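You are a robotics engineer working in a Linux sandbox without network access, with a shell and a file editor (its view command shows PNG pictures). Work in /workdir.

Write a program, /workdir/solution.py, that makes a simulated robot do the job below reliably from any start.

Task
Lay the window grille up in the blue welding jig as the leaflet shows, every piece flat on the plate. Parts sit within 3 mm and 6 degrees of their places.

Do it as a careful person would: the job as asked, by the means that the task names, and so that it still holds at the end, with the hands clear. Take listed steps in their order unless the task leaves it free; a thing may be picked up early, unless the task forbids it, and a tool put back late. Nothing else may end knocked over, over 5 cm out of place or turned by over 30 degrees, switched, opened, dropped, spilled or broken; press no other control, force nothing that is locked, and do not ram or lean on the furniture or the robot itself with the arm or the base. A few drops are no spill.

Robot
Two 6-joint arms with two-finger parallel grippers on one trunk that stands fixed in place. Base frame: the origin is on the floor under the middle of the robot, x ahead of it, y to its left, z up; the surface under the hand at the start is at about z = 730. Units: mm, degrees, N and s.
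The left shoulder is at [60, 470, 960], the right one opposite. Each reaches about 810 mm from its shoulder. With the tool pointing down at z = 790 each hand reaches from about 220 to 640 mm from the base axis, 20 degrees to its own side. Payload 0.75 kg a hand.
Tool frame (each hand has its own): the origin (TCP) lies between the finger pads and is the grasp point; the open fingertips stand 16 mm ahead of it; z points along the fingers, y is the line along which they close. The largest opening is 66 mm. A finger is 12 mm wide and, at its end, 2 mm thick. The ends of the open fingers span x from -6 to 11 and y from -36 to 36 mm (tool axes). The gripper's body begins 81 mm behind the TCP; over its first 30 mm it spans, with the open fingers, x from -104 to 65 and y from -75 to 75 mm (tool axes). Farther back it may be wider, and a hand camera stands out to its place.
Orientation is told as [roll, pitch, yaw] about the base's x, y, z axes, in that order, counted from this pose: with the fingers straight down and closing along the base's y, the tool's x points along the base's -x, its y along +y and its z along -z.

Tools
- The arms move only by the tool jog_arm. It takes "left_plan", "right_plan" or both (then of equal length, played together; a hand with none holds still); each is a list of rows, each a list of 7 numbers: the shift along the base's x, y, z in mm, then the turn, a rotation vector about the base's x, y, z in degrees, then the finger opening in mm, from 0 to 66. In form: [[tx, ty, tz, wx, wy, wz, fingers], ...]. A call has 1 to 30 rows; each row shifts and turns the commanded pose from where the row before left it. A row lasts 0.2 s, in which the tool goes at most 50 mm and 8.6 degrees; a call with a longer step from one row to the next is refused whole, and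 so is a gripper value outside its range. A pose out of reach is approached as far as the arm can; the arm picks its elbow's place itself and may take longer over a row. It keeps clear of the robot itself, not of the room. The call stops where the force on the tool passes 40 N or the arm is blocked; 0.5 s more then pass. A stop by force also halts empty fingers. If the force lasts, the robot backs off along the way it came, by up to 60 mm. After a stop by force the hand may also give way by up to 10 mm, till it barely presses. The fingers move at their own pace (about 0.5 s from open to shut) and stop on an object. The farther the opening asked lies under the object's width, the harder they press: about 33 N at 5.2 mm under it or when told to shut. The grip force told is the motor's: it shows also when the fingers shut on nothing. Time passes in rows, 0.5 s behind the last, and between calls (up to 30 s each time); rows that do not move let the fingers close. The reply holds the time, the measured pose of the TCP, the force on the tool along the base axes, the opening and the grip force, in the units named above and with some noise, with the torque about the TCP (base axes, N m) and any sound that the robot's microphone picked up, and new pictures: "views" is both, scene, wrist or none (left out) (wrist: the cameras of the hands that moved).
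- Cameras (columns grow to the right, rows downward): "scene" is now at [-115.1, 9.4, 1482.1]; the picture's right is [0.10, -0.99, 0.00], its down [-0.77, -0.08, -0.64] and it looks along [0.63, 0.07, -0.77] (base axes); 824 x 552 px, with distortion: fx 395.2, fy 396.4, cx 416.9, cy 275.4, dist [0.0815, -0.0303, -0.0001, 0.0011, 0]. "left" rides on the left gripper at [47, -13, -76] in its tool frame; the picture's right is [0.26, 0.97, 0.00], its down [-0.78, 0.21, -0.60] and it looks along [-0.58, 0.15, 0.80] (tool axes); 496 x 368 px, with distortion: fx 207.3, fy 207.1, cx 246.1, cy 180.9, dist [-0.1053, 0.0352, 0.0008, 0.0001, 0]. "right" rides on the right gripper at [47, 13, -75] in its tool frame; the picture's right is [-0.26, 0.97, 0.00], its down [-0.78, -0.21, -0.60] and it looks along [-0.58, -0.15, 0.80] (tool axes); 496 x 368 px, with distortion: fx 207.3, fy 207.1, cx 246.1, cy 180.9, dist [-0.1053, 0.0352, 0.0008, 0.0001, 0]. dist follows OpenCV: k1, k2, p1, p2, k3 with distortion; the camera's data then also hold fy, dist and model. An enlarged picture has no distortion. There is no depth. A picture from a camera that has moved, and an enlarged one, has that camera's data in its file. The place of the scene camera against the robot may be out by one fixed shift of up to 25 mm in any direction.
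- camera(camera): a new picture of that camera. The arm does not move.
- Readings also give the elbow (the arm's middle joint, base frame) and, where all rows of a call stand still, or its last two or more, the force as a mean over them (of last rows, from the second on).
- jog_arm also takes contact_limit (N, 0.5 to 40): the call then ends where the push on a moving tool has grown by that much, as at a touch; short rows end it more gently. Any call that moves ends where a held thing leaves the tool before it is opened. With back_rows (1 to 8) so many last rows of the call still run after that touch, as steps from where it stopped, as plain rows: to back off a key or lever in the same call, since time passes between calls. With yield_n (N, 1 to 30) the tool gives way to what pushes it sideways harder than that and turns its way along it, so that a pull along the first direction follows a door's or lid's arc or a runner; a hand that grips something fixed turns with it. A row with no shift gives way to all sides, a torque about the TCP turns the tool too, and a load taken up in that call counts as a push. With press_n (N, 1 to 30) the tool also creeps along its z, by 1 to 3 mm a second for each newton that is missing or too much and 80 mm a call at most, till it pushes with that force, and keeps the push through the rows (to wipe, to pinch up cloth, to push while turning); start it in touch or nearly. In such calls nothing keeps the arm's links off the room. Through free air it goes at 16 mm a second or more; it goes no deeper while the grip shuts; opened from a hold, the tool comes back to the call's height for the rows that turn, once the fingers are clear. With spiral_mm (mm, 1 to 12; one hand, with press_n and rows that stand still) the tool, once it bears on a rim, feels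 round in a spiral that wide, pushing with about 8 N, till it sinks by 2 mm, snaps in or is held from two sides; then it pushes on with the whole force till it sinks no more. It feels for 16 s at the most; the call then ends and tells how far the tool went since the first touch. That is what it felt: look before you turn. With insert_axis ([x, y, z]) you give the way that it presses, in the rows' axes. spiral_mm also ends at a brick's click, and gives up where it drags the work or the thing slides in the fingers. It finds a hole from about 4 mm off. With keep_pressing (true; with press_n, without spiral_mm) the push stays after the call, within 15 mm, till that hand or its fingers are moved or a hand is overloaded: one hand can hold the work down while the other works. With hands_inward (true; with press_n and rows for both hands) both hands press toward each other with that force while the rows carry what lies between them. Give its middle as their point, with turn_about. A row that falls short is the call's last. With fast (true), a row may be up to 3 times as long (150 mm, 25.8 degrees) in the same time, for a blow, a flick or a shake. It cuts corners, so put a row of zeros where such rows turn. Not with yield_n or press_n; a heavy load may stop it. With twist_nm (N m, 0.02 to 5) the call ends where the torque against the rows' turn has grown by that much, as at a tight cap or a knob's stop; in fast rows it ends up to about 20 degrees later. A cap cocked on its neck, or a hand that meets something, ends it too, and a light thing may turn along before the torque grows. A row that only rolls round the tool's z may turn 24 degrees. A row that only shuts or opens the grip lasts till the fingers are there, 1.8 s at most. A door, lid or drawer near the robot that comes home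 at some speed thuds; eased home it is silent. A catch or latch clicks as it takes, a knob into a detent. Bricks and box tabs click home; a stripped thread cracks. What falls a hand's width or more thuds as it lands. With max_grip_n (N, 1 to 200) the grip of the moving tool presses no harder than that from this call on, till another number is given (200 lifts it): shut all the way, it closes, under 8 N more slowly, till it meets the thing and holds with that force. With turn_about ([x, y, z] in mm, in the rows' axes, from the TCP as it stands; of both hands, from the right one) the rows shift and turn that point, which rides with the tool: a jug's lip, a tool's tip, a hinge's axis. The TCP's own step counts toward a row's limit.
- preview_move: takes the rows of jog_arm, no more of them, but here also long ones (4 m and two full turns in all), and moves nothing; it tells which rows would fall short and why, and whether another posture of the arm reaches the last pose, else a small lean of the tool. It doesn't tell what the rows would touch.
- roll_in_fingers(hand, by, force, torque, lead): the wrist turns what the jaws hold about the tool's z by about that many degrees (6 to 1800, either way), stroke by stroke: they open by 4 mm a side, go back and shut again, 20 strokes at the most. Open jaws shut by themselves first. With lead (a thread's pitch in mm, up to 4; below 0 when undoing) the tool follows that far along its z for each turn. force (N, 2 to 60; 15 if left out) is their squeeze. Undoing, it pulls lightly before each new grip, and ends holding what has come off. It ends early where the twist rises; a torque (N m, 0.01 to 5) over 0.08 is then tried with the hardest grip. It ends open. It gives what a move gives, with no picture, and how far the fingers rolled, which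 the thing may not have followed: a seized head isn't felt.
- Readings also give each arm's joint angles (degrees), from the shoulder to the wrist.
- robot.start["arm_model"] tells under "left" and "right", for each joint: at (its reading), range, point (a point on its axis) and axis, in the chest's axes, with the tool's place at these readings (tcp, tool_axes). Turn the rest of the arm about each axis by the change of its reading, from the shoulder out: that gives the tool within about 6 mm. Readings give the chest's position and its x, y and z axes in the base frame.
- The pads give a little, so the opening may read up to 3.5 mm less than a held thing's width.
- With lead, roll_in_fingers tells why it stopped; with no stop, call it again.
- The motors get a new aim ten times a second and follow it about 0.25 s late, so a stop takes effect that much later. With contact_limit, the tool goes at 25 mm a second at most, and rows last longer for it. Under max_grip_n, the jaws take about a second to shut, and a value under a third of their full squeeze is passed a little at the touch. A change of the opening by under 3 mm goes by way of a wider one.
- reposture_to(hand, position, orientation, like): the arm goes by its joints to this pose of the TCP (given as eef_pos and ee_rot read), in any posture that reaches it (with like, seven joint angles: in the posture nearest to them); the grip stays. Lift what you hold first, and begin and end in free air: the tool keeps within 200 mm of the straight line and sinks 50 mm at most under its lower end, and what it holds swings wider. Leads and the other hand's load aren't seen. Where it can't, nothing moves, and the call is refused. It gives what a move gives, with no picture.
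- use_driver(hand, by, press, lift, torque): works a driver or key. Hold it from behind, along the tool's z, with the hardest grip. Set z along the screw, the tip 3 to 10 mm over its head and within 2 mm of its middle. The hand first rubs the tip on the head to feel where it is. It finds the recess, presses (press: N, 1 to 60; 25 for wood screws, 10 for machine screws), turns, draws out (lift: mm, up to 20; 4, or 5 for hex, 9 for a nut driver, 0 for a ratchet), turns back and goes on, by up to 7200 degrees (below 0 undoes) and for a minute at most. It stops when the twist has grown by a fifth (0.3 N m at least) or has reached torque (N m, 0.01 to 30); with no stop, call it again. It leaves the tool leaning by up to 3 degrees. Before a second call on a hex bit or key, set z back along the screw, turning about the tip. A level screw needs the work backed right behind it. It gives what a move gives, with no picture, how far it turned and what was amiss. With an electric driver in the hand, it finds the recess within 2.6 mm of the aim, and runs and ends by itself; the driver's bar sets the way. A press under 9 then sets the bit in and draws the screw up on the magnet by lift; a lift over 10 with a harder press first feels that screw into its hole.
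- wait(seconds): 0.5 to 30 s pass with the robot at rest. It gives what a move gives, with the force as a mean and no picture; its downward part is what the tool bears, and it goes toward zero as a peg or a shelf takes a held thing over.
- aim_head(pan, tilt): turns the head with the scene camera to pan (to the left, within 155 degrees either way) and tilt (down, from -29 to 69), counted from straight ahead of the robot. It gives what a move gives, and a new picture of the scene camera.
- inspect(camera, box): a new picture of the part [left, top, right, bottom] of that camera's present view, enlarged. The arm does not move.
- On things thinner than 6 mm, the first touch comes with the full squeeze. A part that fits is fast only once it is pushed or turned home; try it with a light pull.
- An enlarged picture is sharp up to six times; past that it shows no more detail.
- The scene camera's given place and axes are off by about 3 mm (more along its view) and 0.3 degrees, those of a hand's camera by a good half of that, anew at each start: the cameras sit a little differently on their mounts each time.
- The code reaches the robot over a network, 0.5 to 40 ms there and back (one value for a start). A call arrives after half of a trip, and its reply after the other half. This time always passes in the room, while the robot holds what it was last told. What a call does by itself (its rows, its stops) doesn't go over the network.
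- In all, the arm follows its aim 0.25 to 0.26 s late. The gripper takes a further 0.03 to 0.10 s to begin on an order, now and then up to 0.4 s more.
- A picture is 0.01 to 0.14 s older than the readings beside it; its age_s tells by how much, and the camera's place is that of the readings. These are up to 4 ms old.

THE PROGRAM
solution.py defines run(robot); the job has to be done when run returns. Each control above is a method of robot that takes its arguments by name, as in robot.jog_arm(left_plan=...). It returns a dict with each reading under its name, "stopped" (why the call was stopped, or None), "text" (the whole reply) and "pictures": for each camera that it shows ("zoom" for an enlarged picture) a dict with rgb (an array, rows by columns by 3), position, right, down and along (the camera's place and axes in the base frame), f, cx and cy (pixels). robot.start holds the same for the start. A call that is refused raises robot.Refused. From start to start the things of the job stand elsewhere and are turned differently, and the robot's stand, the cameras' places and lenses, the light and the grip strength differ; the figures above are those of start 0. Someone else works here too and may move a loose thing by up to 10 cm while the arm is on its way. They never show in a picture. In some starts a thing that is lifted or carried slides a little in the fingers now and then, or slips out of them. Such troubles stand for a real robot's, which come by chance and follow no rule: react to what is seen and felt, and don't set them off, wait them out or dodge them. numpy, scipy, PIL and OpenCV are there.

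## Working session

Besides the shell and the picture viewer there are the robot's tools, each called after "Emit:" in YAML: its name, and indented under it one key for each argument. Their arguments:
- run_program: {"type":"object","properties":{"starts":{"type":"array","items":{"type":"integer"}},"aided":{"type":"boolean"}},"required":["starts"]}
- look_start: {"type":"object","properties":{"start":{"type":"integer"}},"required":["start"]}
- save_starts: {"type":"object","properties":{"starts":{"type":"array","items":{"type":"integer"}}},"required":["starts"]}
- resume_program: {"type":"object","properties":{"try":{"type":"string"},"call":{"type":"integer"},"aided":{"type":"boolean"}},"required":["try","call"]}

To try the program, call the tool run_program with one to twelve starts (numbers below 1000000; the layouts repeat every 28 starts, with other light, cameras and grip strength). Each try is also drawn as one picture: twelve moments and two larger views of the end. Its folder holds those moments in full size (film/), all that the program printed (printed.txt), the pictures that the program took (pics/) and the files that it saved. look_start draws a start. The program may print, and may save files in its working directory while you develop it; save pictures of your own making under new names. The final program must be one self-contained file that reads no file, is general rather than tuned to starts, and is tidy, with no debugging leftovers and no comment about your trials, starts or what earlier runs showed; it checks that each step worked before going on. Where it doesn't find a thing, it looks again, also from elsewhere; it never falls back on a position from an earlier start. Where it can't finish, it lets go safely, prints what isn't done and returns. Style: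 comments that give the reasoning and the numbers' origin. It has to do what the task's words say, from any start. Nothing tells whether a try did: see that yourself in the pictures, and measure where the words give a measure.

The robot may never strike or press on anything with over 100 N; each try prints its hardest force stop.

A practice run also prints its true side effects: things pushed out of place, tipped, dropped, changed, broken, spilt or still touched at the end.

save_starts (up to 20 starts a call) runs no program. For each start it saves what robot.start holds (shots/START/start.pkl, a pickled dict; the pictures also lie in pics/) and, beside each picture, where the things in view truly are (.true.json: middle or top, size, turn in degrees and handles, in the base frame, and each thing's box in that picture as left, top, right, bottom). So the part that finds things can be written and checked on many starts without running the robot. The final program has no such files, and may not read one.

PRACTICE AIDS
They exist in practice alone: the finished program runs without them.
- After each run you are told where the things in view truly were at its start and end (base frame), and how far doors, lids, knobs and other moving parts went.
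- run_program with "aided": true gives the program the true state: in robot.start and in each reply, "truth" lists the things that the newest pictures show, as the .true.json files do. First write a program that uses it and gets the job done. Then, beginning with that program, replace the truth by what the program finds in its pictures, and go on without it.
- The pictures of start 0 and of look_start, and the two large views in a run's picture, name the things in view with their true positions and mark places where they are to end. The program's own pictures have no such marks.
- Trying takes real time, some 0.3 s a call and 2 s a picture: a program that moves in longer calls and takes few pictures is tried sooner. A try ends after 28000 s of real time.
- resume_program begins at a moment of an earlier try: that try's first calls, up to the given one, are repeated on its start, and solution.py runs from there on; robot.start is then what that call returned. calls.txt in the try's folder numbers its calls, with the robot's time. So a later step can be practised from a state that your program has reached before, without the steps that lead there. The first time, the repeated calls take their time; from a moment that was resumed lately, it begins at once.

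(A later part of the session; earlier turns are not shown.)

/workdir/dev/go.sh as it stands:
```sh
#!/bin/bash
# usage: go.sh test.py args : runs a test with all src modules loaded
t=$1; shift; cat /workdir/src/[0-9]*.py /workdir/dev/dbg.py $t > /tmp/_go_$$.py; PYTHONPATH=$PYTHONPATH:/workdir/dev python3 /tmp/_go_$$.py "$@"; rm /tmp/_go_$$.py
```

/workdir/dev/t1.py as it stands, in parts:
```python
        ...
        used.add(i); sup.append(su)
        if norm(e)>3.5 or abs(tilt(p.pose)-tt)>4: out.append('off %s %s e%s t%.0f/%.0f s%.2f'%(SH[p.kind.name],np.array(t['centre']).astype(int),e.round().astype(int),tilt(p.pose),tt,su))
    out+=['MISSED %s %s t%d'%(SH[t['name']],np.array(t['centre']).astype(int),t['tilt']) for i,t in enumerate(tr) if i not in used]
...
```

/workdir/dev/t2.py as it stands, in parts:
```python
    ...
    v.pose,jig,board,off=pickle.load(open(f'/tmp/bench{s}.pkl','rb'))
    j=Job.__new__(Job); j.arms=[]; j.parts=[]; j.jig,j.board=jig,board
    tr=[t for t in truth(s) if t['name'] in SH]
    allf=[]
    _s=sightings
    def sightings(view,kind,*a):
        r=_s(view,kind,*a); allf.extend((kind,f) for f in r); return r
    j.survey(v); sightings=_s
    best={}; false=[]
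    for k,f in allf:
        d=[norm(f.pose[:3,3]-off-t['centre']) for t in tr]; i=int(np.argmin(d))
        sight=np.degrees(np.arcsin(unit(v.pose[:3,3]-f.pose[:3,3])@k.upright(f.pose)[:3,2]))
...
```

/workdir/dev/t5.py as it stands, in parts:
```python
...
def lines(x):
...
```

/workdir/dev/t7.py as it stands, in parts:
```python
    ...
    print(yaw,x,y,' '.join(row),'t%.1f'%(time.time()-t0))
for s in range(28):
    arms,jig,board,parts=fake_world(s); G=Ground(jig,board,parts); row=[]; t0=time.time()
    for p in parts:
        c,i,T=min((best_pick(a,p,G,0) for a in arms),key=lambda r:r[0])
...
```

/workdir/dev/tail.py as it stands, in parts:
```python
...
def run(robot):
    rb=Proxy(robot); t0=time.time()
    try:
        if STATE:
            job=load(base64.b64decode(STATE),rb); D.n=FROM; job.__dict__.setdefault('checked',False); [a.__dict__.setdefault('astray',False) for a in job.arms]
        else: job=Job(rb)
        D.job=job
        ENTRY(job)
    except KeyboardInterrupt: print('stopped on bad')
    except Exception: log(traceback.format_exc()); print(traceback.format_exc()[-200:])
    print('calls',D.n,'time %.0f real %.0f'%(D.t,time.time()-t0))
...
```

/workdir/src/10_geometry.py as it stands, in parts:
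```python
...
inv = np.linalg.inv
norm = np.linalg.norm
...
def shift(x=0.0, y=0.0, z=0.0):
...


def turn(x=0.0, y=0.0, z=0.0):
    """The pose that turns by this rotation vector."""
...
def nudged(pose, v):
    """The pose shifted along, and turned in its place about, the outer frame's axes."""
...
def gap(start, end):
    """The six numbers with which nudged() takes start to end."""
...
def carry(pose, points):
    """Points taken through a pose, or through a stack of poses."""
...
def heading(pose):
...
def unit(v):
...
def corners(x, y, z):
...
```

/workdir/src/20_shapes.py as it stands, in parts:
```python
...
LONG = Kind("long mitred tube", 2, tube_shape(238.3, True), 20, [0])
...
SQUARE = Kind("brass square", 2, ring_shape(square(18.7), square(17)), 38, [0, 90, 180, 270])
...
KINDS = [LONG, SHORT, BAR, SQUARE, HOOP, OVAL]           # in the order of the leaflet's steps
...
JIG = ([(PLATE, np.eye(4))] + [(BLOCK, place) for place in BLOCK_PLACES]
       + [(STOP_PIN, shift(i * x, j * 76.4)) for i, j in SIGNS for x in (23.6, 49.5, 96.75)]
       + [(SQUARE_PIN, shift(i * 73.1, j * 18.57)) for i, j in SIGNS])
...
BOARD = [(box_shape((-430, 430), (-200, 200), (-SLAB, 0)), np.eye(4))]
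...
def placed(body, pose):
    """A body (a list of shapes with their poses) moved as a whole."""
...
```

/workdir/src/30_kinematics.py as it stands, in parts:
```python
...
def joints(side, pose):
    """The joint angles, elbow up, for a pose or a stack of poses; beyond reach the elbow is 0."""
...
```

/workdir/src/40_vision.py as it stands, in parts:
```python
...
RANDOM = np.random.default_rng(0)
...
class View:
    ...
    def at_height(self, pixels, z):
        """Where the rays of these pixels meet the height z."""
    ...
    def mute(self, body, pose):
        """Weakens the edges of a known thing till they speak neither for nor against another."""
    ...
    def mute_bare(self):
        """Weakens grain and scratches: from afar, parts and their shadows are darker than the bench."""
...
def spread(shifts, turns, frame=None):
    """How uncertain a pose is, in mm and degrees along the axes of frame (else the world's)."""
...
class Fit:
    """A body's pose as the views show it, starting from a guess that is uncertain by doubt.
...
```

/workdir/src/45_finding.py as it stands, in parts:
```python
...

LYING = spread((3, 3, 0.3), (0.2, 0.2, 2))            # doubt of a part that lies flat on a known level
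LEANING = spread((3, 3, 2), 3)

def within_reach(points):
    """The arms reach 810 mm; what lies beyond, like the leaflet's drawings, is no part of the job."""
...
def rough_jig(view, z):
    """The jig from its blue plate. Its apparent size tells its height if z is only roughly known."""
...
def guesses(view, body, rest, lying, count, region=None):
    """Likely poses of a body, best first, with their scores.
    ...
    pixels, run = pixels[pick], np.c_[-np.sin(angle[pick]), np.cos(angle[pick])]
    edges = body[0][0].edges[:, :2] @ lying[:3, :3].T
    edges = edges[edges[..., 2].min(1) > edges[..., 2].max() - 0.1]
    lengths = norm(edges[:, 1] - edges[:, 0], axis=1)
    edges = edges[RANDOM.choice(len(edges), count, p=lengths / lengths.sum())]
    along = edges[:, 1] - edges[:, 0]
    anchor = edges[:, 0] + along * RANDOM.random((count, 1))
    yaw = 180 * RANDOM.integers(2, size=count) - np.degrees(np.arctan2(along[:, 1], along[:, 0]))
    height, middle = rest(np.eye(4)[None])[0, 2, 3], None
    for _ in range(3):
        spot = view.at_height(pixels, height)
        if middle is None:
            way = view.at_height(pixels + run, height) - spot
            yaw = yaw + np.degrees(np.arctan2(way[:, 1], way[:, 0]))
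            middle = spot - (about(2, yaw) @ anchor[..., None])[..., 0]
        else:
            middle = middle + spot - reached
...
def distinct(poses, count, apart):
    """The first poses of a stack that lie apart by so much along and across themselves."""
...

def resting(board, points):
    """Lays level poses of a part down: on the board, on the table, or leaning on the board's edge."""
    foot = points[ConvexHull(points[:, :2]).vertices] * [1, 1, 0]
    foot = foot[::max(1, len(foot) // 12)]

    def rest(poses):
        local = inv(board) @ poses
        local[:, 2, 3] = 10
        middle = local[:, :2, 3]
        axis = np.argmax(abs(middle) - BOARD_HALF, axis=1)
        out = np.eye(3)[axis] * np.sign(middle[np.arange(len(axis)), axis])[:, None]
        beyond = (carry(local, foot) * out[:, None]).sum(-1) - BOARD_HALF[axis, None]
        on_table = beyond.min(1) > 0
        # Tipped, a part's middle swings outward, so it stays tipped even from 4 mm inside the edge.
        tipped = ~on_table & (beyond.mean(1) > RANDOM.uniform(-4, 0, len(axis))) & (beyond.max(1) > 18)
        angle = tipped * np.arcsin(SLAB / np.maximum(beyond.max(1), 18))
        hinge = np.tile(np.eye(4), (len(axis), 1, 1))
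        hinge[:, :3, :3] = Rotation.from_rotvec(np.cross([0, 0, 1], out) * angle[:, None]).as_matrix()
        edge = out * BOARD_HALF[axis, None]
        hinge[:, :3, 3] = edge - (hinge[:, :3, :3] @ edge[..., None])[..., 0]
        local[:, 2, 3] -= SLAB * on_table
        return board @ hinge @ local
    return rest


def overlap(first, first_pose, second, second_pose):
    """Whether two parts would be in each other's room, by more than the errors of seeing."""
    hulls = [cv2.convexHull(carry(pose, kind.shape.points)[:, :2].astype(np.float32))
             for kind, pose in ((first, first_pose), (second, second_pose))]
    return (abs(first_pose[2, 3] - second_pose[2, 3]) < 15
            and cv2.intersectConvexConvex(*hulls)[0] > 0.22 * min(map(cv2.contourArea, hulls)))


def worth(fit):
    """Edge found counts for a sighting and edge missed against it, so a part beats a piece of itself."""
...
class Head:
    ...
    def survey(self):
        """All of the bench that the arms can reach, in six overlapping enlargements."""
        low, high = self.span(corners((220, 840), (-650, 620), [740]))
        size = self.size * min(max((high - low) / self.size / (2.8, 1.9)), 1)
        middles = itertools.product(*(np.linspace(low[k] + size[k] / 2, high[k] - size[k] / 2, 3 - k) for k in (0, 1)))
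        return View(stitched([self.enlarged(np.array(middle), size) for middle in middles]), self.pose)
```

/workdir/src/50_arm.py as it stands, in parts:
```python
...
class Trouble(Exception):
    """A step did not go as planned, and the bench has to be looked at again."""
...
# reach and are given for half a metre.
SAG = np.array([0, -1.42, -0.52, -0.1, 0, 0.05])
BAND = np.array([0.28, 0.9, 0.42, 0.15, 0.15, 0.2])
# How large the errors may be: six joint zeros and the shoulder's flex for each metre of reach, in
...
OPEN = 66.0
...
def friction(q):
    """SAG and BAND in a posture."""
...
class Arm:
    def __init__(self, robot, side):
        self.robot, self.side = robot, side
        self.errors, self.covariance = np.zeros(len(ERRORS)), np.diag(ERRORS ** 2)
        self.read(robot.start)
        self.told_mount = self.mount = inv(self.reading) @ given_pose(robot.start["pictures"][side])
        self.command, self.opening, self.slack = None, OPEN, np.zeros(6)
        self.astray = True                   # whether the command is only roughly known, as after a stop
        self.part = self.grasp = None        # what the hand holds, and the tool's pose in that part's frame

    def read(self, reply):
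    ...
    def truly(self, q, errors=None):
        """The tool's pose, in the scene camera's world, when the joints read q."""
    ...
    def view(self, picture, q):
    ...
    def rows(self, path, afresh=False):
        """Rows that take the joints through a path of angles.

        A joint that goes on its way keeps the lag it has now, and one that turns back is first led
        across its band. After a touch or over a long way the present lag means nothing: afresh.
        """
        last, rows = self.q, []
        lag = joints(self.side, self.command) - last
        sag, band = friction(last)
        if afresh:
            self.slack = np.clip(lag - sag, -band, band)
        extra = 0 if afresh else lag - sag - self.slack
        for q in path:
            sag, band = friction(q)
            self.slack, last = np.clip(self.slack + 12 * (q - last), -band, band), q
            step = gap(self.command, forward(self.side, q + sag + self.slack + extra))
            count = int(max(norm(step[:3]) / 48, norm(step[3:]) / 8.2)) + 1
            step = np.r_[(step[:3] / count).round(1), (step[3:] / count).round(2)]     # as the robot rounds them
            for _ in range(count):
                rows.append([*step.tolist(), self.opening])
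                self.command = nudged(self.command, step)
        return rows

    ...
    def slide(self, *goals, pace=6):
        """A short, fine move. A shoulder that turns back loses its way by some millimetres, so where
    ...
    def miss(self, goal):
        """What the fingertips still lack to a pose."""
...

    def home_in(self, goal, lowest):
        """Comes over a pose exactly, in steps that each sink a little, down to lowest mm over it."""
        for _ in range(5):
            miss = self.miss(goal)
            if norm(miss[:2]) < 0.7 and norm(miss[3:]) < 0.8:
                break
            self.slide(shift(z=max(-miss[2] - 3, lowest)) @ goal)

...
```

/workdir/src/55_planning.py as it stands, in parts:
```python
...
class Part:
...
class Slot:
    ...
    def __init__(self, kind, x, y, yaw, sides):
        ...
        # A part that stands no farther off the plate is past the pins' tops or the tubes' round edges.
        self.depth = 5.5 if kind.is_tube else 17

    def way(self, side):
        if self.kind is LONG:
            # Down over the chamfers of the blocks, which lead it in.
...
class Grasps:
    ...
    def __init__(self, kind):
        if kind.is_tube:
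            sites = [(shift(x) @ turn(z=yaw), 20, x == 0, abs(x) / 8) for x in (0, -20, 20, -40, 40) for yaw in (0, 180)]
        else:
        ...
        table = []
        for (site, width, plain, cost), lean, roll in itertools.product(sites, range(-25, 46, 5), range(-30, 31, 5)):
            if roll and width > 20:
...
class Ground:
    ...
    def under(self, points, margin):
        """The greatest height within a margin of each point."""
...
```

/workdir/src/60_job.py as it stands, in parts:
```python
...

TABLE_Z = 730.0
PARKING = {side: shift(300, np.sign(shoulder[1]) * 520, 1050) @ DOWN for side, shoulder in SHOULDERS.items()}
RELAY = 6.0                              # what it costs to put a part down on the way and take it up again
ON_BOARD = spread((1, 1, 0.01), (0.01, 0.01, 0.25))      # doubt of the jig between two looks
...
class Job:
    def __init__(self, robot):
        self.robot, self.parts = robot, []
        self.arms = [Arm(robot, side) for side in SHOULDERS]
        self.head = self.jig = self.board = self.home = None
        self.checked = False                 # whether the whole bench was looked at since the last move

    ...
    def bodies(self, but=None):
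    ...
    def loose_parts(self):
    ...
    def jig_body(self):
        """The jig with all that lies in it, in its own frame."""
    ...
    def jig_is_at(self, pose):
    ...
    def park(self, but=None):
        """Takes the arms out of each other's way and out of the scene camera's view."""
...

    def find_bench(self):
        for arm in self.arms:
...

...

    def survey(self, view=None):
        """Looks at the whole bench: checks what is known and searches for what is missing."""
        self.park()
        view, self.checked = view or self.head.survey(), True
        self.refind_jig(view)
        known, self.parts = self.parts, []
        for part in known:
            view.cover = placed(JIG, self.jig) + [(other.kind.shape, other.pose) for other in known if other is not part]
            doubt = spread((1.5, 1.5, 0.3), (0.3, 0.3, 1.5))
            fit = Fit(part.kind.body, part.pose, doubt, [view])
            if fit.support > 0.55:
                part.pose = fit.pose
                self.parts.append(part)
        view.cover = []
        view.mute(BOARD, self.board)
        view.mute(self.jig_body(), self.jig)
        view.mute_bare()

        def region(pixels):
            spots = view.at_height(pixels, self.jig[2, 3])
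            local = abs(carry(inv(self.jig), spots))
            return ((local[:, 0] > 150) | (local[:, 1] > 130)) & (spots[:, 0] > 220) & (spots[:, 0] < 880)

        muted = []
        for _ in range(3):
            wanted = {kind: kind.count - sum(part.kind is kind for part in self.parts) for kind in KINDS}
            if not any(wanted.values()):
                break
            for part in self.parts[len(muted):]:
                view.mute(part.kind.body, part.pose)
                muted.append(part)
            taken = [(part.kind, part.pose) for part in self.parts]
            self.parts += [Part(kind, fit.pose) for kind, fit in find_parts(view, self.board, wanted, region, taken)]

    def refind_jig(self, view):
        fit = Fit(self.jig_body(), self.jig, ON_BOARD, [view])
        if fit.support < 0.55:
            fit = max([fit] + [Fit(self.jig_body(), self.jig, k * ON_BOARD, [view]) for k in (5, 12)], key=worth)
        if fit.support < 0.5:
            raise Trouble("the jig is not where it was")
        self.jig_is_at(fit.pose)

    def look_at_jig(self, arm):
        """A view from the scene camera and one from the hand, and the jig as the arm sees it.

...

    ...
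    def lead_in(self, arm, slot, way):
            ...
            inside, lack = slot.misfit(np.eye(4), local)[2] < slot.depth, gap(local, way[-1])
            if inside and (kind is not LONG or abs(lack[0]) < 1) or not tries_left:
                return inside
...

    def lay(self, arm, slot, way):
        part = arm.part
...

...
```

```bash
cd /workdir && grep -n "LAY\|LEAD" runs/018_start0/dev.txt | cut -c1-120; n=$(grep -n "LAY right HOOP \[-73.2 -53" runs/018_start0/dev.txt | head -1 | cut -d: -f1); sed -n "$n,+42p" runs/018_start0/dev.txt | grep -v "jig: hand\|tip in\|fit grasp" | cut -c1-130
```

```text
15:[325 543s] LAY left BAR [ 36.6   0.0] side [ 0.0  1.0] q [-47.6  64.6  43.8  -3.3  69.9 -48.4]
32:[337 558s] LEAD True
71:[374 618s] LAY right BAR [-36.6   0.0] side [ 0.0  1.0] q [50.8 69.4 34.7 -6.0 76.2 54.2]
90:[388 635s] LEAD True
108:[403 660s] LAY left SQUARE [ 73.2   0.0] side [ 1.0  0.0] q [-45.5  54.6  63.2  -5.6  55.5  89.6]
124:[414 675s] LEAD True
145:[433 704s] LAY right SQUARE [-73.2   0.0] side [-1.0  0.0] q [ 42.2  52.2  70.5  18.6  43.1 -11.9]
162:[445 718s] LEAD True
178:[457 734s] LAY right HOOP [-73.2  53.0] side [-0.7  0.7] q [ 48.6  51.8  68.0   6.2  56.2  32.6]
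196:[470 748s] LEAD True
214:[485 769s] LAY right HOOP [-73.2 -53.0] side [-0.7 -0.7] q [  36.6   64.3   46.0   20.6   66.1  151.1]
245:[505 789s] LEAD False
262:[518 804s] LEAD True
282:[536 837s] LAY right HOOP [ 73.2  53.0] side [-0.7  0.7] q [  63.4   62.7   53.9  -23.0   41.0 -128.0]
298:[547 852s] LEAD True
[485 769s] LAY right HOOP [-73.2 -53.0] side [-0.7 -0.7] q [  36.6   64.3   46.0   20.6   66.1  151.1]
[486 774s]    travel miss [ 2.1 -1.7  0.7  0.1 -0.0 -0.2]
[488 774s]    in hand: off [ 3.3  6.4 27.9  8.4 -7.3  0.0] top 44.7
[489 775s]    slide 1 miss [-3.8  4.1  2.4  0.3 -0.1  0.2] F [ 4.7  3.3  1.1] w 50.8
[490 776s]    slide 1 miss [ 0.9 -1.8 -1.7 -0.2 -0.1 -0.2] F [ 2.9  1.2  2.3] w 50.8
[491 777s]    slide 1 miss [ 0.2 -0.4  0.6 -0.2  0.1  0.1] F [ 3.2  3.1  2.2] w 50.8
[492 778s]    slide 1 miss [-0.3  1.3  0.1  0.4  0.1  0.1] F [-11.3  -7.1   2.1] w 50.8
[493 778s]    slide 1 miss [ 1.2 -0.9 -0.0 -0.2 -0.4 -0.2] F [-2.2 -1.1  2.0] w 50.8
[494 783s]    slide 3 miss [-0.0 -0.9 -5.5 -0.3  0.6  0.0] F [11.2  9.1 -1.8] w 50.8
[496 783s]    in hand: off [ 1.1  0.2  6.1 -0.3 -1.0  0.2] top 18.5
[497 785s]    slide 1 miss [ 0.0 -2.2  0.0 -0.1 -0.2 -0.3] F [ 6.8  6.9 -3.3] w 50.8
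[499 785s]    in hand: off [ 0.9  0.1  6.3 -0.4 -0.8  0.4] top 18.7
[500 787s]    slide 1 miss [ 0.1 -2.3  0.1 -0.4 -0.2 -0.0] F [11.7 11.4 -3.1] w 50.8
[502 787s]    in hand: off [-0.1  0.4  6.0 -0.2 -1.1  0.0] top 18.5
[503 789s]    slide 1 miss [ 1.3 -0.1  0.1  0.3 -0.4 -0.0] F [-13.9  -9.5   3.8] w 50.8
[505 789s]    in hand: off [-0.4  0.4  6.1  0.1 -1.4  0.1] top 18.7
[505 789s] LEAD False
[507 794s]    travel miss [-0.8  1.4  0.9  0.3 -0.1 -0.0]
[509 794s]    in hand: off [ 0.3  3.0 28.6  8.1 -8.0  0.0] top 45.5
[510 796s]    slide 1 miss [ 1.1  0.6  0.7  0.2 -0.1 -0.1] F [-12.4  -8.9   0.1] w 50.8
[511 797s]    slide 1 miss [-0.7 -1.1  0.4 -0.0  0.1  0.0] F [-12.0  -8.8   1.1] w 50.8
[512 798s]    slide 1 miss [-1.5 -1.1 -0.8 -0.4  0.1 -0.0] F [ 0.3  1.6  3.0] w 50.8
[513 798s]    slide 1 miss [ 1.1  0.1  0.9  0.2 -0.0 -0.1] F [ 3.2  2.2  1.8] w 50.8
[514 799s]    slide 1 miss [ 0.9  0.6  1.0  0.1 -0.3  0.2] F [-4.7 -3.5  0.6] w 50.8
[515 800s]    slide 1 miss [-1.3 -0.2 -2.5 -0.3  0.2  0.0] F [ 2.0  2.1  2.9] w 50.8
```

```bash
cd /workdir && awk '$1>=489 && $1<=517 {print $1,$2,"q2",$6,"q3",$7,"lag",$11,$12,$13,"slack",$17,$18,$19}' runs/018_start0/lag.txt; cat > /tmp/a.py <<'EOF'
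R=[l.split() for l in open('runs/018_start0/lag.txt')]
for side in ('left','right'):
  for load in (0,1):
    A=np.array([[float(x) for x in r[4:]] for r in R if r[1]=='slide' and r[2]==side and int(r[3])==load])
    if not len(A): continue
    q,lag,slack=A[:,:6],A[:,6:12],A[:,12:18]
    sag=np.array([friction(x)[0] for x in q]); band=np.array([friction(x)[1] for x in q])
    e=lag-sag-slack
    print(side,load,len(A),'extra med',np.median(e,0),'mad',np.median(abs(e-np.median(e,0)),0)*1.48, 'shoulder pct',np.percentile(e[:,1],[3,10,25,75,90,97]))
EOF
dev/go.sh /tmp/a.py
```

```text
489 slide q2 62.99 q3 45.52 lag -0.1 -0.81 -0.19 slack -0.28 1.0 0.42
490 slide q2 63.03 q3 45.8 lag 0.35 -0.81 0.12 slack 0.28 1.0 0.42
491 slide q2 63.04 q3 46.51 lag -0.25 -0.72 -0.22 slack -0.28 1.0 0.42
492 slide q2 63.61 q3 46.31 lag -0.27 -0.7 -1.01 slack -0.28 1.0 -0.42
493 slide q2 64.22 q3 46.27 lag -0.28 -0.82 0.03 slack -0.28 1.0 0.42
494 slide q2 62.28 q3 49.02 lag 0.15 -1.85 -0.63 slack 0.28 -0.9 0.42
497 slide q2 62.18 q3 49.25 lag -0.53 -2.18 -0.17 slack -0.28 -0.99 0.42
500 slide q2 61.95 q3 49.78 lag -0.61 -2.28 -0.03 slack -0.28 -0.99 0.42
503 slide q2 62.21 q3 49.24 lag -0.68 -0.2 -1.07 slack -0.28 0.99 -0.42
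506 rise q2 58.81 q3 48.37 lag -0.25 -2.2 -0.91 slack -0.28 -0.99 -0.42
507 travel q2 62.11 q3 45.83 lag -0.15 -0.8 0.21 slack -0.28 1.0 0.42
510 slide q2 62.63 q3 45.61 lag -0.25 -0.55 -1.18 slack -0.28 1.0 -0.42
511 slide q2 63.25 q3 45.15 lag -0.31 -0.79 -0.8 slack -0.28 1.0 -0.42
512 slide q2 63.46 q3 45.25 lag -0.23 -0.96 0.45 slack -0.28 1.0 0.42
513 slide q2 63.42 q3 45.98 lag 0.24 -0.92 0.19 slack 0.28 1.0 0.42
514 slide q2 63.49 q3 45.88 lag -0.29 -0.94 -0.8 slack -0.28 1.0 -0.42
515 slide q2 64.07 q3 45.93 lag 0.22 -0.74 0.09 slack 0.13 1.0 0.42
516 slide q2 62.86 q3 48.1 lag 0.31 -2.06 -0.23 slack 0.28 -0.88 0.42
left 0 16 extra med [ 0.05  0.07 -0.24  0.07  0.17 -0.04] mad [ 0.13  0.14  0.30  0.18  0.30  0.23] shoulder pct [-0.23 -0.19 -0.04  0.11  0.27  0.29]
left 1 15 extra med [-0.06  0.06 -0.27  0.04  0.10 -0.09] mad [ 0.04  0.17  0.40  0.13  0.18  0.10] shoulder pct [-0.30 -0.25 -0.07  0.13  0.23  0.31]
right 0 29 extra med [-0.04  0.08 -0.11  0.12  0.03 -0.07] mad [ 0.07  0.17  0.28  0.15  0.24  0.19] shoulder pct [-0.15 -0.13 -0.04  0.16  0.23  0.32]
right 1 46 extra med [ 0.02 -0.12  0.04  0.11 -0.12 -0.03] mad [ 0.10  0.24  0.25  0.21  0.19  0.16] shoulder pct [-0.37 -0.34 -0.25  0.04  0.28  0.38]
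```

```bash
cd /workdir && cat > /tmp/a.py <<'EOF'
for run in sorted(glob.glob('runs/01[0-8]*/lag.txt')):
  R=[l.split() for l in open(run)]
  for side in ('left','right'):
    A=np.array([[float(x) for x in r[4:]] for r in R if r[1] in('slide','rise','travel') and r[2]==side])
    if len(A)<10: continue
    q,lag,slack=A[:,:6],A[:,6:12],A[:,12:18]
    sag=np.array([friction(x)[0] for x in q]); band=np.array([friction(x)[1] for x in q])
    out=[]
    for k in range(6):
        for sg in(1,-1):
            m=slack[:,k]*sg>0.9*band[:,k]
            e=(lag-sag-sg*band)[m,k]
            out.append('%5.2f~%.2f'%(np.median(e),1.48*np.median(abs(e-np.median(e)))) if m.sum()>3 else '    -     ')
    print(run[5:15],side[0],len(A),' '.join(out))
EOF
dev/go.sh /tmp/a.py
```

```text
016_start0 l 21 -0.05~0.16 -0.01~0.04  0.00~0.14     -      -0.09~0.10 -0.10~0.15 -0.04~0.17 -0.12~0.16  0.04~0.21 -0.07~0.16  0.06~0.19 -0.13~0.10
017_start0 l 328  0.01~0.09  0.00~0.07 -0.10~0.20  0.17~0.28 -0.13~0.33 -0.08~0.28  0.26~0.19  0.21~0.19 -0.07~0.31  0.02~0.30  0.09~0.20 -0.12~0.21
017_start0 r 18  0.01~0.07  0.03~0.10 -0.02~0.20     -       0.07~0.18 -0.29~0.27  0.15~0.10  0.20~0.13  0.21~0.05  0.02~0.27 -0.10~0.19 -0.14~0.24
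018_start0 l 47  0.00~0.09  0.00~0.13  0.07~0.14  0.17~0.16 -0.22~0.32  0.05~0.38  0.02~0.15  0.13~0.11 -0.16~0.30  0.13~0.27 -0.04~0.16 -0.08~0.22
018_start0 r 103 -0.05~0.12  0.03~0.09 -0.02~0.20  0.32~0.12 -0.02~0.29 -0.09~0.35  0.08~0.15  0.11~0.23 -0.08~0.25 -0.05~0.27 -0.04~0.18 -0.07~0.19
```

```bash
cd /workdir && cat > /tmp/a.py <<'EOF'
P={(k,s):[] for k in range(6) for s in(0,1)}
for run in sorted(glob.glob('runs/01[6-8]*/lag.txt')):
  R=[l.split() for l in open(run)]
  for a,b in zip(R,R[1:]):
    if b[1]!='slide' or a[2]!=b[2] or a[1] not in('slide','travel'): continue
    A=np.array([[float(x) for x in r[4:]] for r in(a,b)])
    if abs(A[1,:6]-A[0,:6]).max()>2.5: continue
    q,lag,slack=A[:,:6],A[:,6:12],A[:,12:18]
    sag=np.array([friction(x)[0] for x in q]); band=np.array([friction(x)[1] for x in q])
    e=lag-sag-slack
    for k in range(6):
        if (abs(slack[:,k])>0.9*band[:,k]).all(): P[k,int(slack[0,k]*slack[1,k]>0)].append(e[:,k])
for (k,s),v in P.items():
    v=np.array(v)
    if len(v)>5: print(k,'same' if s else 'rev ',len(v),'sd %.2f slope %.2f'%(v[:,1].std(),np.polyfit(v[:,0],v[:,1],1)[0]),'rms diff %.2f, rms %.2f, half %.2f'%(np.sqrt(((v[:,1]-v[:,0])**2).mean()),np.sqrt((v[:,1]**2).mean()),np.sqrt(((v[:,1]-.5*v[:,0])**2).mean())))
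EOF
dev/go.sh /tmp/a.py
```

```text
0 rev  126 sd 0.10 slope 0.20 rms diff 0.12, rms 0.10, half 0.10
0 same 134 sd 0.09 slope 0.53 rms diff 0.08, rms 0.09, half 0.07
1 rev  8 sd 0.22 slope 0.95 rms diff 0.13, rms 0.23, half 0.16
1 same 299 sd 0.19 slope 0.62 rms diff 0.17, rms 0.22, half 0.16
2 rev  148 sd 0.28 slope 0.45 rms diff 0.29, rms 0.31, half 0.26
2 same 136 sd 0.32 slope 0.50 rms diff 0.32, rms 0.33, half 0.27
3 rev  131 sd 0.18 slope 0.42 rms diff 0.20, rms 0.24, half 0.18
3 same 163 sd 0.21 slope 0.54 rms diff 0.20, rms 0.30, half 0.21
4 rev  98 sd 0.25 slope 0.37 rms diff 0.28, rms 0.25, half 0.23
4 same 210 sd 0.27 slope 0.26 rms diff 0.32, rms 0.27, half 0.27
5 rev  94 sd 0.20 slope 0.35 rms diff 0.23, rms 0.20, half 0.19
5 same 212 sd 0.21 slope 0.43 rms diff 0.23, rms 0.23, half 0.19
```

```bash
cd /workdir && python3 - <<'EOF'
import re
p='src/45_finding.py'; s=open(p).read()
a=s.index('def resting('); b=s.index('def overlap(')
s=s[:a]+'''def resting(ground, points):
    """Lays level poses of a part down on the ground, flat or leaning on whatever is under them."""
    half = points.max(0)
    rim = points[ConvexHull(points[:, :2]).vertices, :2]
    rim = np.r_[rim, rim[:1]]
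    along = np.r_[0, np.cumsum(norm(np.diff(rim, axis=0), axis=1))]
    foot = np.column_stack([np.interp(np.linspace(0, along[-1], 44)[1:], along, v) for v in rim.T]) / half[:2]

    def rest(poses):
        heights = ground.under(carry(poses, np.c_[foot * (half[:2] - 1), np.zeros(len(foot))]), 1)
        lows, rises = heights.max(1), np.zeros((len(poses), 2))
        # The underside is tipped, in ever smaller steps, about its highest support, and the tilt that
        # has the middle lowest is kept. Where flat and tipped are within 1 mm, either may be the case.
        uneven = np.flatnonzero(np.ptp(heights, axis=1) > 2)
        heights, rise = heights[uneven], np.zeros((len(uneven), 2))
        least = lows[uneven] + half[2] + RANDOM.uniform(-1, 1, len(uneven))
        needed = heights
        for step in 7 * 0.85 ** np.arange(16):
            rise = rise + step * foot[needed.argmax(1)]
            rise *= np.minimum(0.55 / norm(rise / half[:2] + 1e-9, axis=1, keepdims=True), 1)      # 33 degrees
            needed = heights - rise @ foot.T
            middle = needed.max(1) + half[2] * np.sqrt(1 - ((rise / half[:2]) ** 2).sum(1))
            better = middle < least
            least[better], lows[uneven[better]], rises[uneven[better]] = middle[better], needed.max(1)[better], rise[better]
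        angles = np.arcsin(rises / half[:2])
        tilted = poses @ shift(z=0)
        tilted[:, :3, :3] = poses[:, :3, :3] @ Rotation.from_rotvec(np.c_[angles[:, 1], -angles[:, 0], 0 * lows]).as_matrix()
        tilted[:, 2, 3] = lows
        return tilted @ shift(z=half[2])
    return rest


'''+s[b:]
s=s.replace("tilted = poses @ shift(z=0)","tilted = poses.copy()")
a=s.index('def sightings('); b=s.index('def find_bench(')
s=s[:a]+'''def credible(view, kind, pose):
    """Whether a part could be told at this pose: all in the picture, and no ring seen edge on, which
    looks like any pair of lines."""
    pixels = view.pixels(carry(pose, kind.shape.points))
    edge_on = not kind.is_tube and abs(unit(view.pose[:3, 3] - pose[:3, 3]) @ pose[:3, 2]) < 0.25
    return bool(((pixels > -10) & (pixels < view.size + 10)).all()) and not edge_on


def sightings(view, kind, ground, region):
    """Fits of one kind of part wherever it might lie."""
    fits = []
    for lying in [np.eye(4)] + [turn(x=90), turn(x=-90)] * kind.is_mitred:
        rest = resting(ground, carry(lying, kind.shape.points))
        poses, scores = guesses(view, kind.body, rest, lying, 25000 if kind.is_round else 60000, region)
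        poses = poses[(scores > 0.4) & within_reach(poses[:, :3, 3])][:1500]
        poses = poses[[credible(view, kind, pose) for pose in poses]]
        level = abs(poses[:, 2, :3]).max(1) > 0.9999
        # Near an edge a level and a leaning guess can look alike, so both get their chance.
        for some, count, doubt in ((poses[level], 10, LYING), (poses[~level], 7, LEANING)):
            for pose in distinct(some, count, (max(kind.shape.radius * 0.7, 14), 14)):
                fits.append(Fit(kind.body, pose, doubt, [view]))
    return fits


def chosen(options, wanted, taken):
    """The best sightings that overlap neither each other nor what is taken, as many of a kind as wanted."""
    found = []
    for kind, fit in sorted(options, key=lambda option: -worth(option[1])):
        if (fit.support > 0.5 and sum(other is kind for other, _ in found) < wanted[kind]
                and not any(overlap(kind, fit.pose, *other) for other in taken + found)):
            found.append((kind, fit.pose))
    return found


'''+s[b:]
s=s.replace('''    height, middle = rest(np.eye(4)[None])[0, 2, 3], None''','''    height, middle = rest(shift(*view.at_height(pixels[:1], TABLE_Z)[0])[None])[0, 2, 3], None''')
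s=s.replace('LYING = spread(','TABLE_Z = 730.0\nLYING = spread(',1)
open(p,'w').write(s)

p='src/60_job.py'; s=open(p).read()
s=s.replace('TABLE_Z = 730.0\n','')
a=s.index('    def survey(self'); b=s.index('    def look_at_jig(')
s=s[:a]+'''    def survey(self, view=None):
        """Looks at the whole bench: checks what lies in its place, and finds all the rest anew."""
        self.park()
        view, self.checked = view or self.head.survey(), True
        self.refind_jig(view)
        known, loose, options = self.parts, self.loose_parts(), []
        for part in list(known):
            view.cover = placed(JIG, self.jig) + self.bodies(but=part)
            fit = Fit(part.kind.body, part.pose, spread((1.5, 1.5, 0.3), (0.1, 0.1, 1.5)), [view])
            # A part in its place is half hidden, and the hand's camera has measured it better.
            if part in loose or fit.support < 0.4 or norm(gap(part.pose, fit.pose)[:2]) > 3:
                self.parts = [other for other in self.parts if other is not part]
                options.append((part.kind, fit))
        view.cover = []
        view.mute(BOARD, self.board)
        view.mute(self.jig_body(), self.jig)
        view.mute_bare()
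        # First the bench round the jig. What is still missing then may lie on the jig or on another part.
        for margin in (5, 5, -200, -200):
            wanted = {kind: kind.count - sum(part.kind is kind for part in self.parts) for kind in KINDS}
            if not any(wanted.values()):
                break

            def region(pixels):
                spots = view.at_height(pixels, self.jig[2, 3])
                off_jig = (abs(carry(inv(self.jig), spots))[:, :2] > (145 + margin, 125 + margin)).any(1)
                return off_jig & (spots[:, 0] > 220) & (spots[:, 0] < 880)

            ground = self.ground()
            options += [(kind, fit) for kind in KINDS if wanted[kind] for fit in sightings(view, kind, ground, region)]
            taken = [(part.kind, part.pose) for part in self.parts + self.phantoms]
            for kind, pose in chosen(options, wanted, taken):
                self.parts.append(Part(kind, pose))
                self.parts[-1].failures = max([part.failures for part in known if overlap(kind, pose, part.kind, part.pose)] + [0])
                view.mute(kind.body, pose)
            options = []

    def refind_jig(self, view):
        body = self.jig_body()
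        fit = Fit(body, self.jig, ON_BOARD, [view])
        if fit.support < 0.55:
            fit = max([fit] + [Fit(body, self.jig, k * ON_BOARD, [view]) for k in (5, 12)], key=worth)
        rough = rough_jig(view, self.jig[2, 3]) if fit.support < 0.5 else None
        if rough is not None:
            # It has been moved far. Which end is which follows from the smaller turn.
            yaw = heading(self.jig) + (heading(rough) - heading(self.jig) + 45) % 90 - 45
            fit = max([Fit(body, shift(*rough[:2, 3], self.jig[2, 3]) @ turn(z=angle), 8 * ON_BOARD, [view])
                       for angle in (yaw, heading(self.jig))], key=worth)
        if fit.support < 0.5:
            raise Trouble("the jig is not where it was")
        self.jig_is_at(fit.pose)

'''+s[b:]
s=s.replace("self.robot, self.parts = robot, []\n","self.robot, self.parts = robot, []\n        self.phantoms = []                   # sightings that a closer look did not bear out\n")
open(p,'w').write(s)
EOF
sed -i 's/j.parts=\[\]; /j.parts=[]; j.phantoms=[]; /' dev/t1.py dev/t2.py
python3 - <<'EOF'
s=open('/workdir/dev/t1.py').read()
a=s.index('    _fp='); b=s.index("    tr=[t")
s=s[:a]+'''    _s=sightings
    def sightings(*a):
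        r=_s(*a)
        for f in r: fits[tuple(f.pose[:3,3].round(3))]=f
        return r
    j.survey(v); sightings=_s
'''+s[b:]
s=s.replace('norm(e)>3.5','norm(e)>6')
open('/workdir/dev/t1.py','w').write(s)
EOF
export OMP_NUM_THREADS=1 OPENBLAS_NUM_THREADS=1; (dev/go.sh dev/t1.py 0 1 2 3 4 5 > /tmp/o1 2>&1 &  dev/go.sh dev/t1.py 6 7 8 9 10 11 > /tmp/o2 2>&1; wait); cat /tmp/o1 /tmp/o2
```

```text
0 time 3 32 low [ 0.59  0.60  0.64] 
1 time 3 32 low [ 0.59  0.63  0.64] off SQUARE [ 352 -303  748] e[-2  1  3] t32/27 s0.69
2 time 3 30 low [ 0.56  0.58  0.62] 
3 time 3 30 low [ 0.57  0.60  0.62] off SQUARE [ 351 -298  748] e[-3  1  2] t28/24 s0.57
4 time 3 32 low [ 0.53  0.59  0.60] 
5 time 3 31 low [ 0.59  0.60  0.62] 
6 time 2 29 low [ 0.57  0.58  0.61] off HOOP [ 335 -368  740] e[-4  2  4] t1/0 s0.73
7 time 3 57 low [ 0.62  0.63  0.64] MISSED LONG [ 771  306  751] t6
8 time 3 31 low [ 0.62  0.64  0.65] 
9 time 3 31 low [ 0.55  0.58  0.60] 
10 time 3 32 low [ 0.57  0.62  0.62] 
11 time 3 30 low [ 0.59  0.64  0.67] 
```

```bash
cd /workdir && python3 - <<'EOF'
p='src/45_finding.py'; s=open(p).read()
s=s.replace("LEANING = spread((3, 3, 2), 3)","LEANING = spread((3, 3, 1), 3)")
a=s.index('def credible('); b=s.index('def sightings(')
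s=s[:a]+s[b:]
s=s.replace('''        poses = poses[(scores > 0.4) & within_reach(poses[:, :3, 3])][:1500]
        poses = poses[[credible(view, kind, pose) for pose in poses]]
''','''        # A ring seen edge on would match any pair of lines.
        edge_on = (abs((unit(view.pose[:3, 3] - poses[:, :3, 3]) * poses[:, :3, 2]).sum(1)) < 0.25) & (not kind.is_tube)
        poses = poses[(scores > 0.4) & within_reach(poses[:, :3, 3]) & ~edge_on]
''')
s=s.replace("if (fit.support > 0.5 and sum(","if (fit.support > 0.5 and fit.seen > 250 and sum(")
s=s.replace("corners((220, 840), (-650, 620), [740])","corners((220, 890), (-650, 620), [740])")
open(p,'w').write(s)
p='src/60_job.py'; s=open(p).read()
s=s.replace('''            if part in loose or fit.support < 0.4 or norm(gap(part.pose, fit.pose)[:2]) > 3:
''','''            if fit.support < (0.6 if part in loose else 0.4) or norm(gap(part.pose, fit.pose)[:2]) > 3:
''')
s=s.replace('''                options.append((part.kind, fit))
''','''                options.append((part.kind, fit))
            elif part in loose:
                part.pose = fit.pose
''')
s=s.replace('''        view.mute_bare()
''','''        for part in self.parts:
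            view.mute(part.kind.body, part.pose)
        view.mute_bare()
''')
s=s.replace("view.mute(self.jig_body(), self.jig)","view.mute(JIG, self.jig)")
s=s.replace("checks what lies in its place, and finds all the rest anew","checks what is known and searches for what is missing or doubtful")
open(p,'w').write(s)

p='src/50_arm.py'; s=open(p).read()
s=s.replace("SAG = np.array([0, -1.42,","SAG = np.array([0, -1.33,").replace("BAND = np.array([0.28, 0.9,","BAND = np.array([0.28, 0.8,")
s=s.replace('''        A joint that goes on its way keeps the lag it has now, and one that turns back is first led
        across its band. After a touch or over a long way the present lag means nothing: afresh.
''','''        A joint that turns back is first led across its band. Of the lag that friction does not explain,
        about half lasts from one short move to the next; after a touch or over a long way none: afresh.
''')
s=s.replace('''        extra = 0 if afresh else lag - sag - self.slack
''','''        self.extra = 0 if afresh else 0.4 * self.extra + 0.6 * (lag - sag - self.slack)
''').replace("q + sag + self.slack + extra","q + sag + self.slack + self.extra")
s=s.replace("self.command, self.opening, self.slack = None, OPEN, np.zeros(6)","self.command, self.opening, self.slack, self.extra = None, OPEN, np.zeros(6), 0")
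s=s.replace('''    def home_in(self''','''    def pressing(self):
        """How many mm deeper the command lies than friction explains; each is worth about a newton."""
        sag, band = friction(self.q)
        lag = joints(self.side, self.command) - self.q - sag
        return -self.miss(self.truly(self.q + lag - np.clip(lag, -band, band)))[2]

    def home_in(self''')
open(p,'w').write(s)

p='src/55_planning.py'; s=open(p).read()
s=s.replace('''        self.depth = 5.5 if kind.is_tube else 17
''','''        self.depth = 5.5 if kind.is_tube else 17
        # The direction in which the jig leaves it more play than the task does.
        self.free = self.place[:3, 0] if kind.is_mitred else np.array([0, kind is SQUARE, 0])
''')
s=s.replace("for x in (0, -20, 20, -40, 40)","for x in range(-60, 61, 20)").replace("range(-30, 31, 5)","range(-35, 36, 5)")
open(p,'w').write(s)

p='src/60_job.py'; s=open(p).read()
a=s.index("            if inside and (kind is not LONG"); b=s.index("    def lay(self")
s=s[:a]+'''            astray = slot.free * (slot.free @ lack[:3])
            if inside and norm(astray) < 1 or not tries_left:
                return inside
            if inside:
                lack = np.r_[astray, 0, 0, 0]
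            elif arm.pressing() < 2:
                lack[3:5] = 0                # nothing holds it up: the arm has stuck short
            else:
                # It has sat down on something. Slid over its place, it drops in as it passes.
                lack = np.r_[lack[:2] + 1.5 * unit(lack[:2]), 0, 0, 0, lack[5]]
            arm.slide(jig @ nudged(local, lack) @ arm.grasp, pace=2)

'''+s[b:]
open(p,'w').write(s)
s=open('dev/t7.py').read()
s=s[s.index('for s in range(28)'):]
open('dev/t7.py','w').write(s)
EOF
sed -i "s/a.__dict__.setdefault('astray',False)/a.__dict__.setdefault('extra',0)/; s/job.__dict__.setdefault('checked',False)/job.__dict__.setdefault('phantoms',[])/" dev/tail.py
export OMP_NUM_THREADS=1 OPENBLAS_NUM_THREADS=1; (dev/go.sh dev/t1.py 7 6 > /tmp/o1 2>&1 &  dev/go.sh dev/t7.py > /tmp/o2 2>&1; wait); cat /tmp/o1 /tmp/o2
```

```text
7 time 3 34 low [ 0.63  0.63  0.63] FALSE LONG [ 727  301  752] t90 s0.52; MISSED LONG [ 771  306  751] t6
6 time 2 28 low [ 0.59  0.59  0.60] off HOOP [ 335 -368  740] e[-5  3  5] t1/0 s0.74
0 long mit c9 roll-25 tilt25 w20 x0
1 long mit c8 roll-15 tilt29 w20 x0
2 long mit c6 roll-10 tilt22 w20 x0; square-c c15 roll25 tilt29 w20 x-40
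3 long mit c5 roll-10 tilt14 w20 x0
4 long mit c8 roll-20 tilt25 w20 x0; square-c NONE
5 long mit c21 roll-30 tilt30 w20 x-60
6 long mit c8 roll0 tilt45 w20 x20
7 long mit c8 roll0 tilt45 w20 x20
8 long mit c10 roll-25 tilt25 w20 x0
10 long mit c11 roll-20 tilt25 w20 x-20; long mit c7 roll20 tilt22 w20 x0
11 long mit c10 roll25 tilt27 w20 x0
12 long mit c7 roll-15 tilt16 w20 x0; brass ov c14 roll20 tilt40 w2 x-14
13 long mit c6 roll-15 tilt21 w20 x0
14 long mit c8 roll20 tilt22 w20 x0; brass sq NONE
15 long mit c6 roll-10 tilt22 w20 x0; square-c c19 roll-30 tilt31 w20 x-40
16 square-c c15 roll-25 tilt32 w20 x20
17 long mit c6 roll-10 tilt22 w20 x0; square-c c13 roll-30 tilt31 w20 x0
18 long mit c8 roll-20 tilt21 w20 x0
19 long mit c5 roll-10 tilt27 w20 x0; brass ov NONE
20 long mit c6 roll-10 tilt22 w20 x0; square-c c16 roll-30 tilt33 w20 x-20
21 square-c NONE
22 long mit c6 roll-10 tilt27 w20 x0; square-c c13 roll-30 tilt30 w20 x0
23 long mit c15 roll-30 tilt30 w20 x0
24 long mit c9 roll-20 tilt32 w20 x0
25 long mit c7 roll15 tilt29 w20 x0; brass ov c7 roll0 tilt40 w2 x35
26 long mit c8 roll-20 tilt21 w20 x0
27 long mit c6 roll-10 tilt22 w20 x0; square-c c10 roll-25 tilt27 w20 x0
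```

```bash
cd /workdir && sed -i 's/G=Ground(jig,board,parts); row=\[\]/row=[]/; s/^    for p in parts:/    for p in parts:\n        G=Ground(shift(425,0,754)@turn(z=90),board,[o for o in parts if KINDS.index(o.kind)>=KINDS.index(p.kind)])/; s/if c>5:/if c>11:/; s/p.kind.name\[:8\]+. NONE./p.kind.name[:8]+" NONE %s %.0f"%(p.pose[:3,3],tilt(p.pose))/' dev/t7.py && dev/go.sh dev/t7.py; python3 -c "
import cv2; im=cv2.imread('/tmp/sv7.jpg'); cv2.imwrite('/tmp/c.jpg',im[:300,450:1150])"
```

```text
0 brass sq NONE [ 381.00    8.00  752.00] 0
1 brass ov NONE [324.00 -55.00 740.00] 0
2 square-c c13 roll-25 tilt35 w20 x-20; brass ov NONE [ 323.00   33.00  740.00] 0
3 round ho NONE [350.00 -92.00 748.00] 0; brass ov NONE [ 389.00   29.00  752.00] 0
4 square-c c21 roll-30 tilt31 w20 x60; brass sq NONE [369.00 -93.00 752.00] 0
5 long mit c21 roll-30 tilt30 w20 x-60; brass ov NONE [384.00 -94.00 752.00] 0
7 short mi NONE [408.00 -14.00 752.00] 0; round ho NONE [331.00 -51.00 740.00] 0
8 brass ov NONE [ 349.00   80.00  749.00] 0
9 round ho NONE [ 381.00   86.00  752.00] 0; round ho NONE [ 384.00 -118.00  752.00] 0; brass ov NONE [327.00 -23.00 740.00] 0
10 brass ov NONE [405.00 -72.00 752.00] 0
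11 brass sq NONE [394.00 -22.00 752.00] 0
12 round ho NONE [ 330.00   46.00  740.00] 0; brass sq NONE [414.00 -52.00 752.00] 0; brass ov c14 roll20 tilt40 w2 x-14
13 round ho NONE [ 371.00   44.00  752.00] 0; brass ov NONE [372.00 -67.00 752.00] 0
14 brass sq NONE [ 372.00   23.00  752.00] 0; brass sq NONE [ 738.00 -305.00  752.00] 0
15 square-c c19 roll-30 tilt31 w20 x-40
16 square-c c15 roll-25 tilt32 w20 x20; round ho NONE [403.00 -19.00 752.00] 0
17 square-c c13 roll-30 tilt31 w20 x0; brass ov NONE [369.00 -58.00 752.00] 0
18 brass sq NONE [ 354.00 -115.00  749.00] 0
19 long mit NONE [ 353.00    5.00  750.00] 0; brass ov NONE [ 768.00 -326.00  751.00] 0
20 square-c c16 roll-30 tilt33 w20 x-20; round ho NONE [401.00 -78.00 752.00] 0
21 square-c NONE [ 770.00  322.00  751.00] 0; round ho NONE [ 331.00 -118.00  740.00] 0; brass ov NONE [ 369.00   54.00  752.00] 0
22 square-c c13 roll-30 tilt30 w20 x0; square-c NONE [374.00 -55.00 752.00] 0
23 long mit c15 roll-30 tilt30 w20 x0; brass ov NONE [ 352.00   11.00  749.00] 0
24 brass ov NONE [ 349.00 -101.00  749.00] 0
25 round ho NONE [ 350.00   19.00  748.00] 0; round ho NONE [ 402.00 -105.00  752.00] 0
26 square-c NONE [ 338.00   38.00  747.00] 0
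27 brass ov NONE [400.00 -10.00 752.00] 0
```

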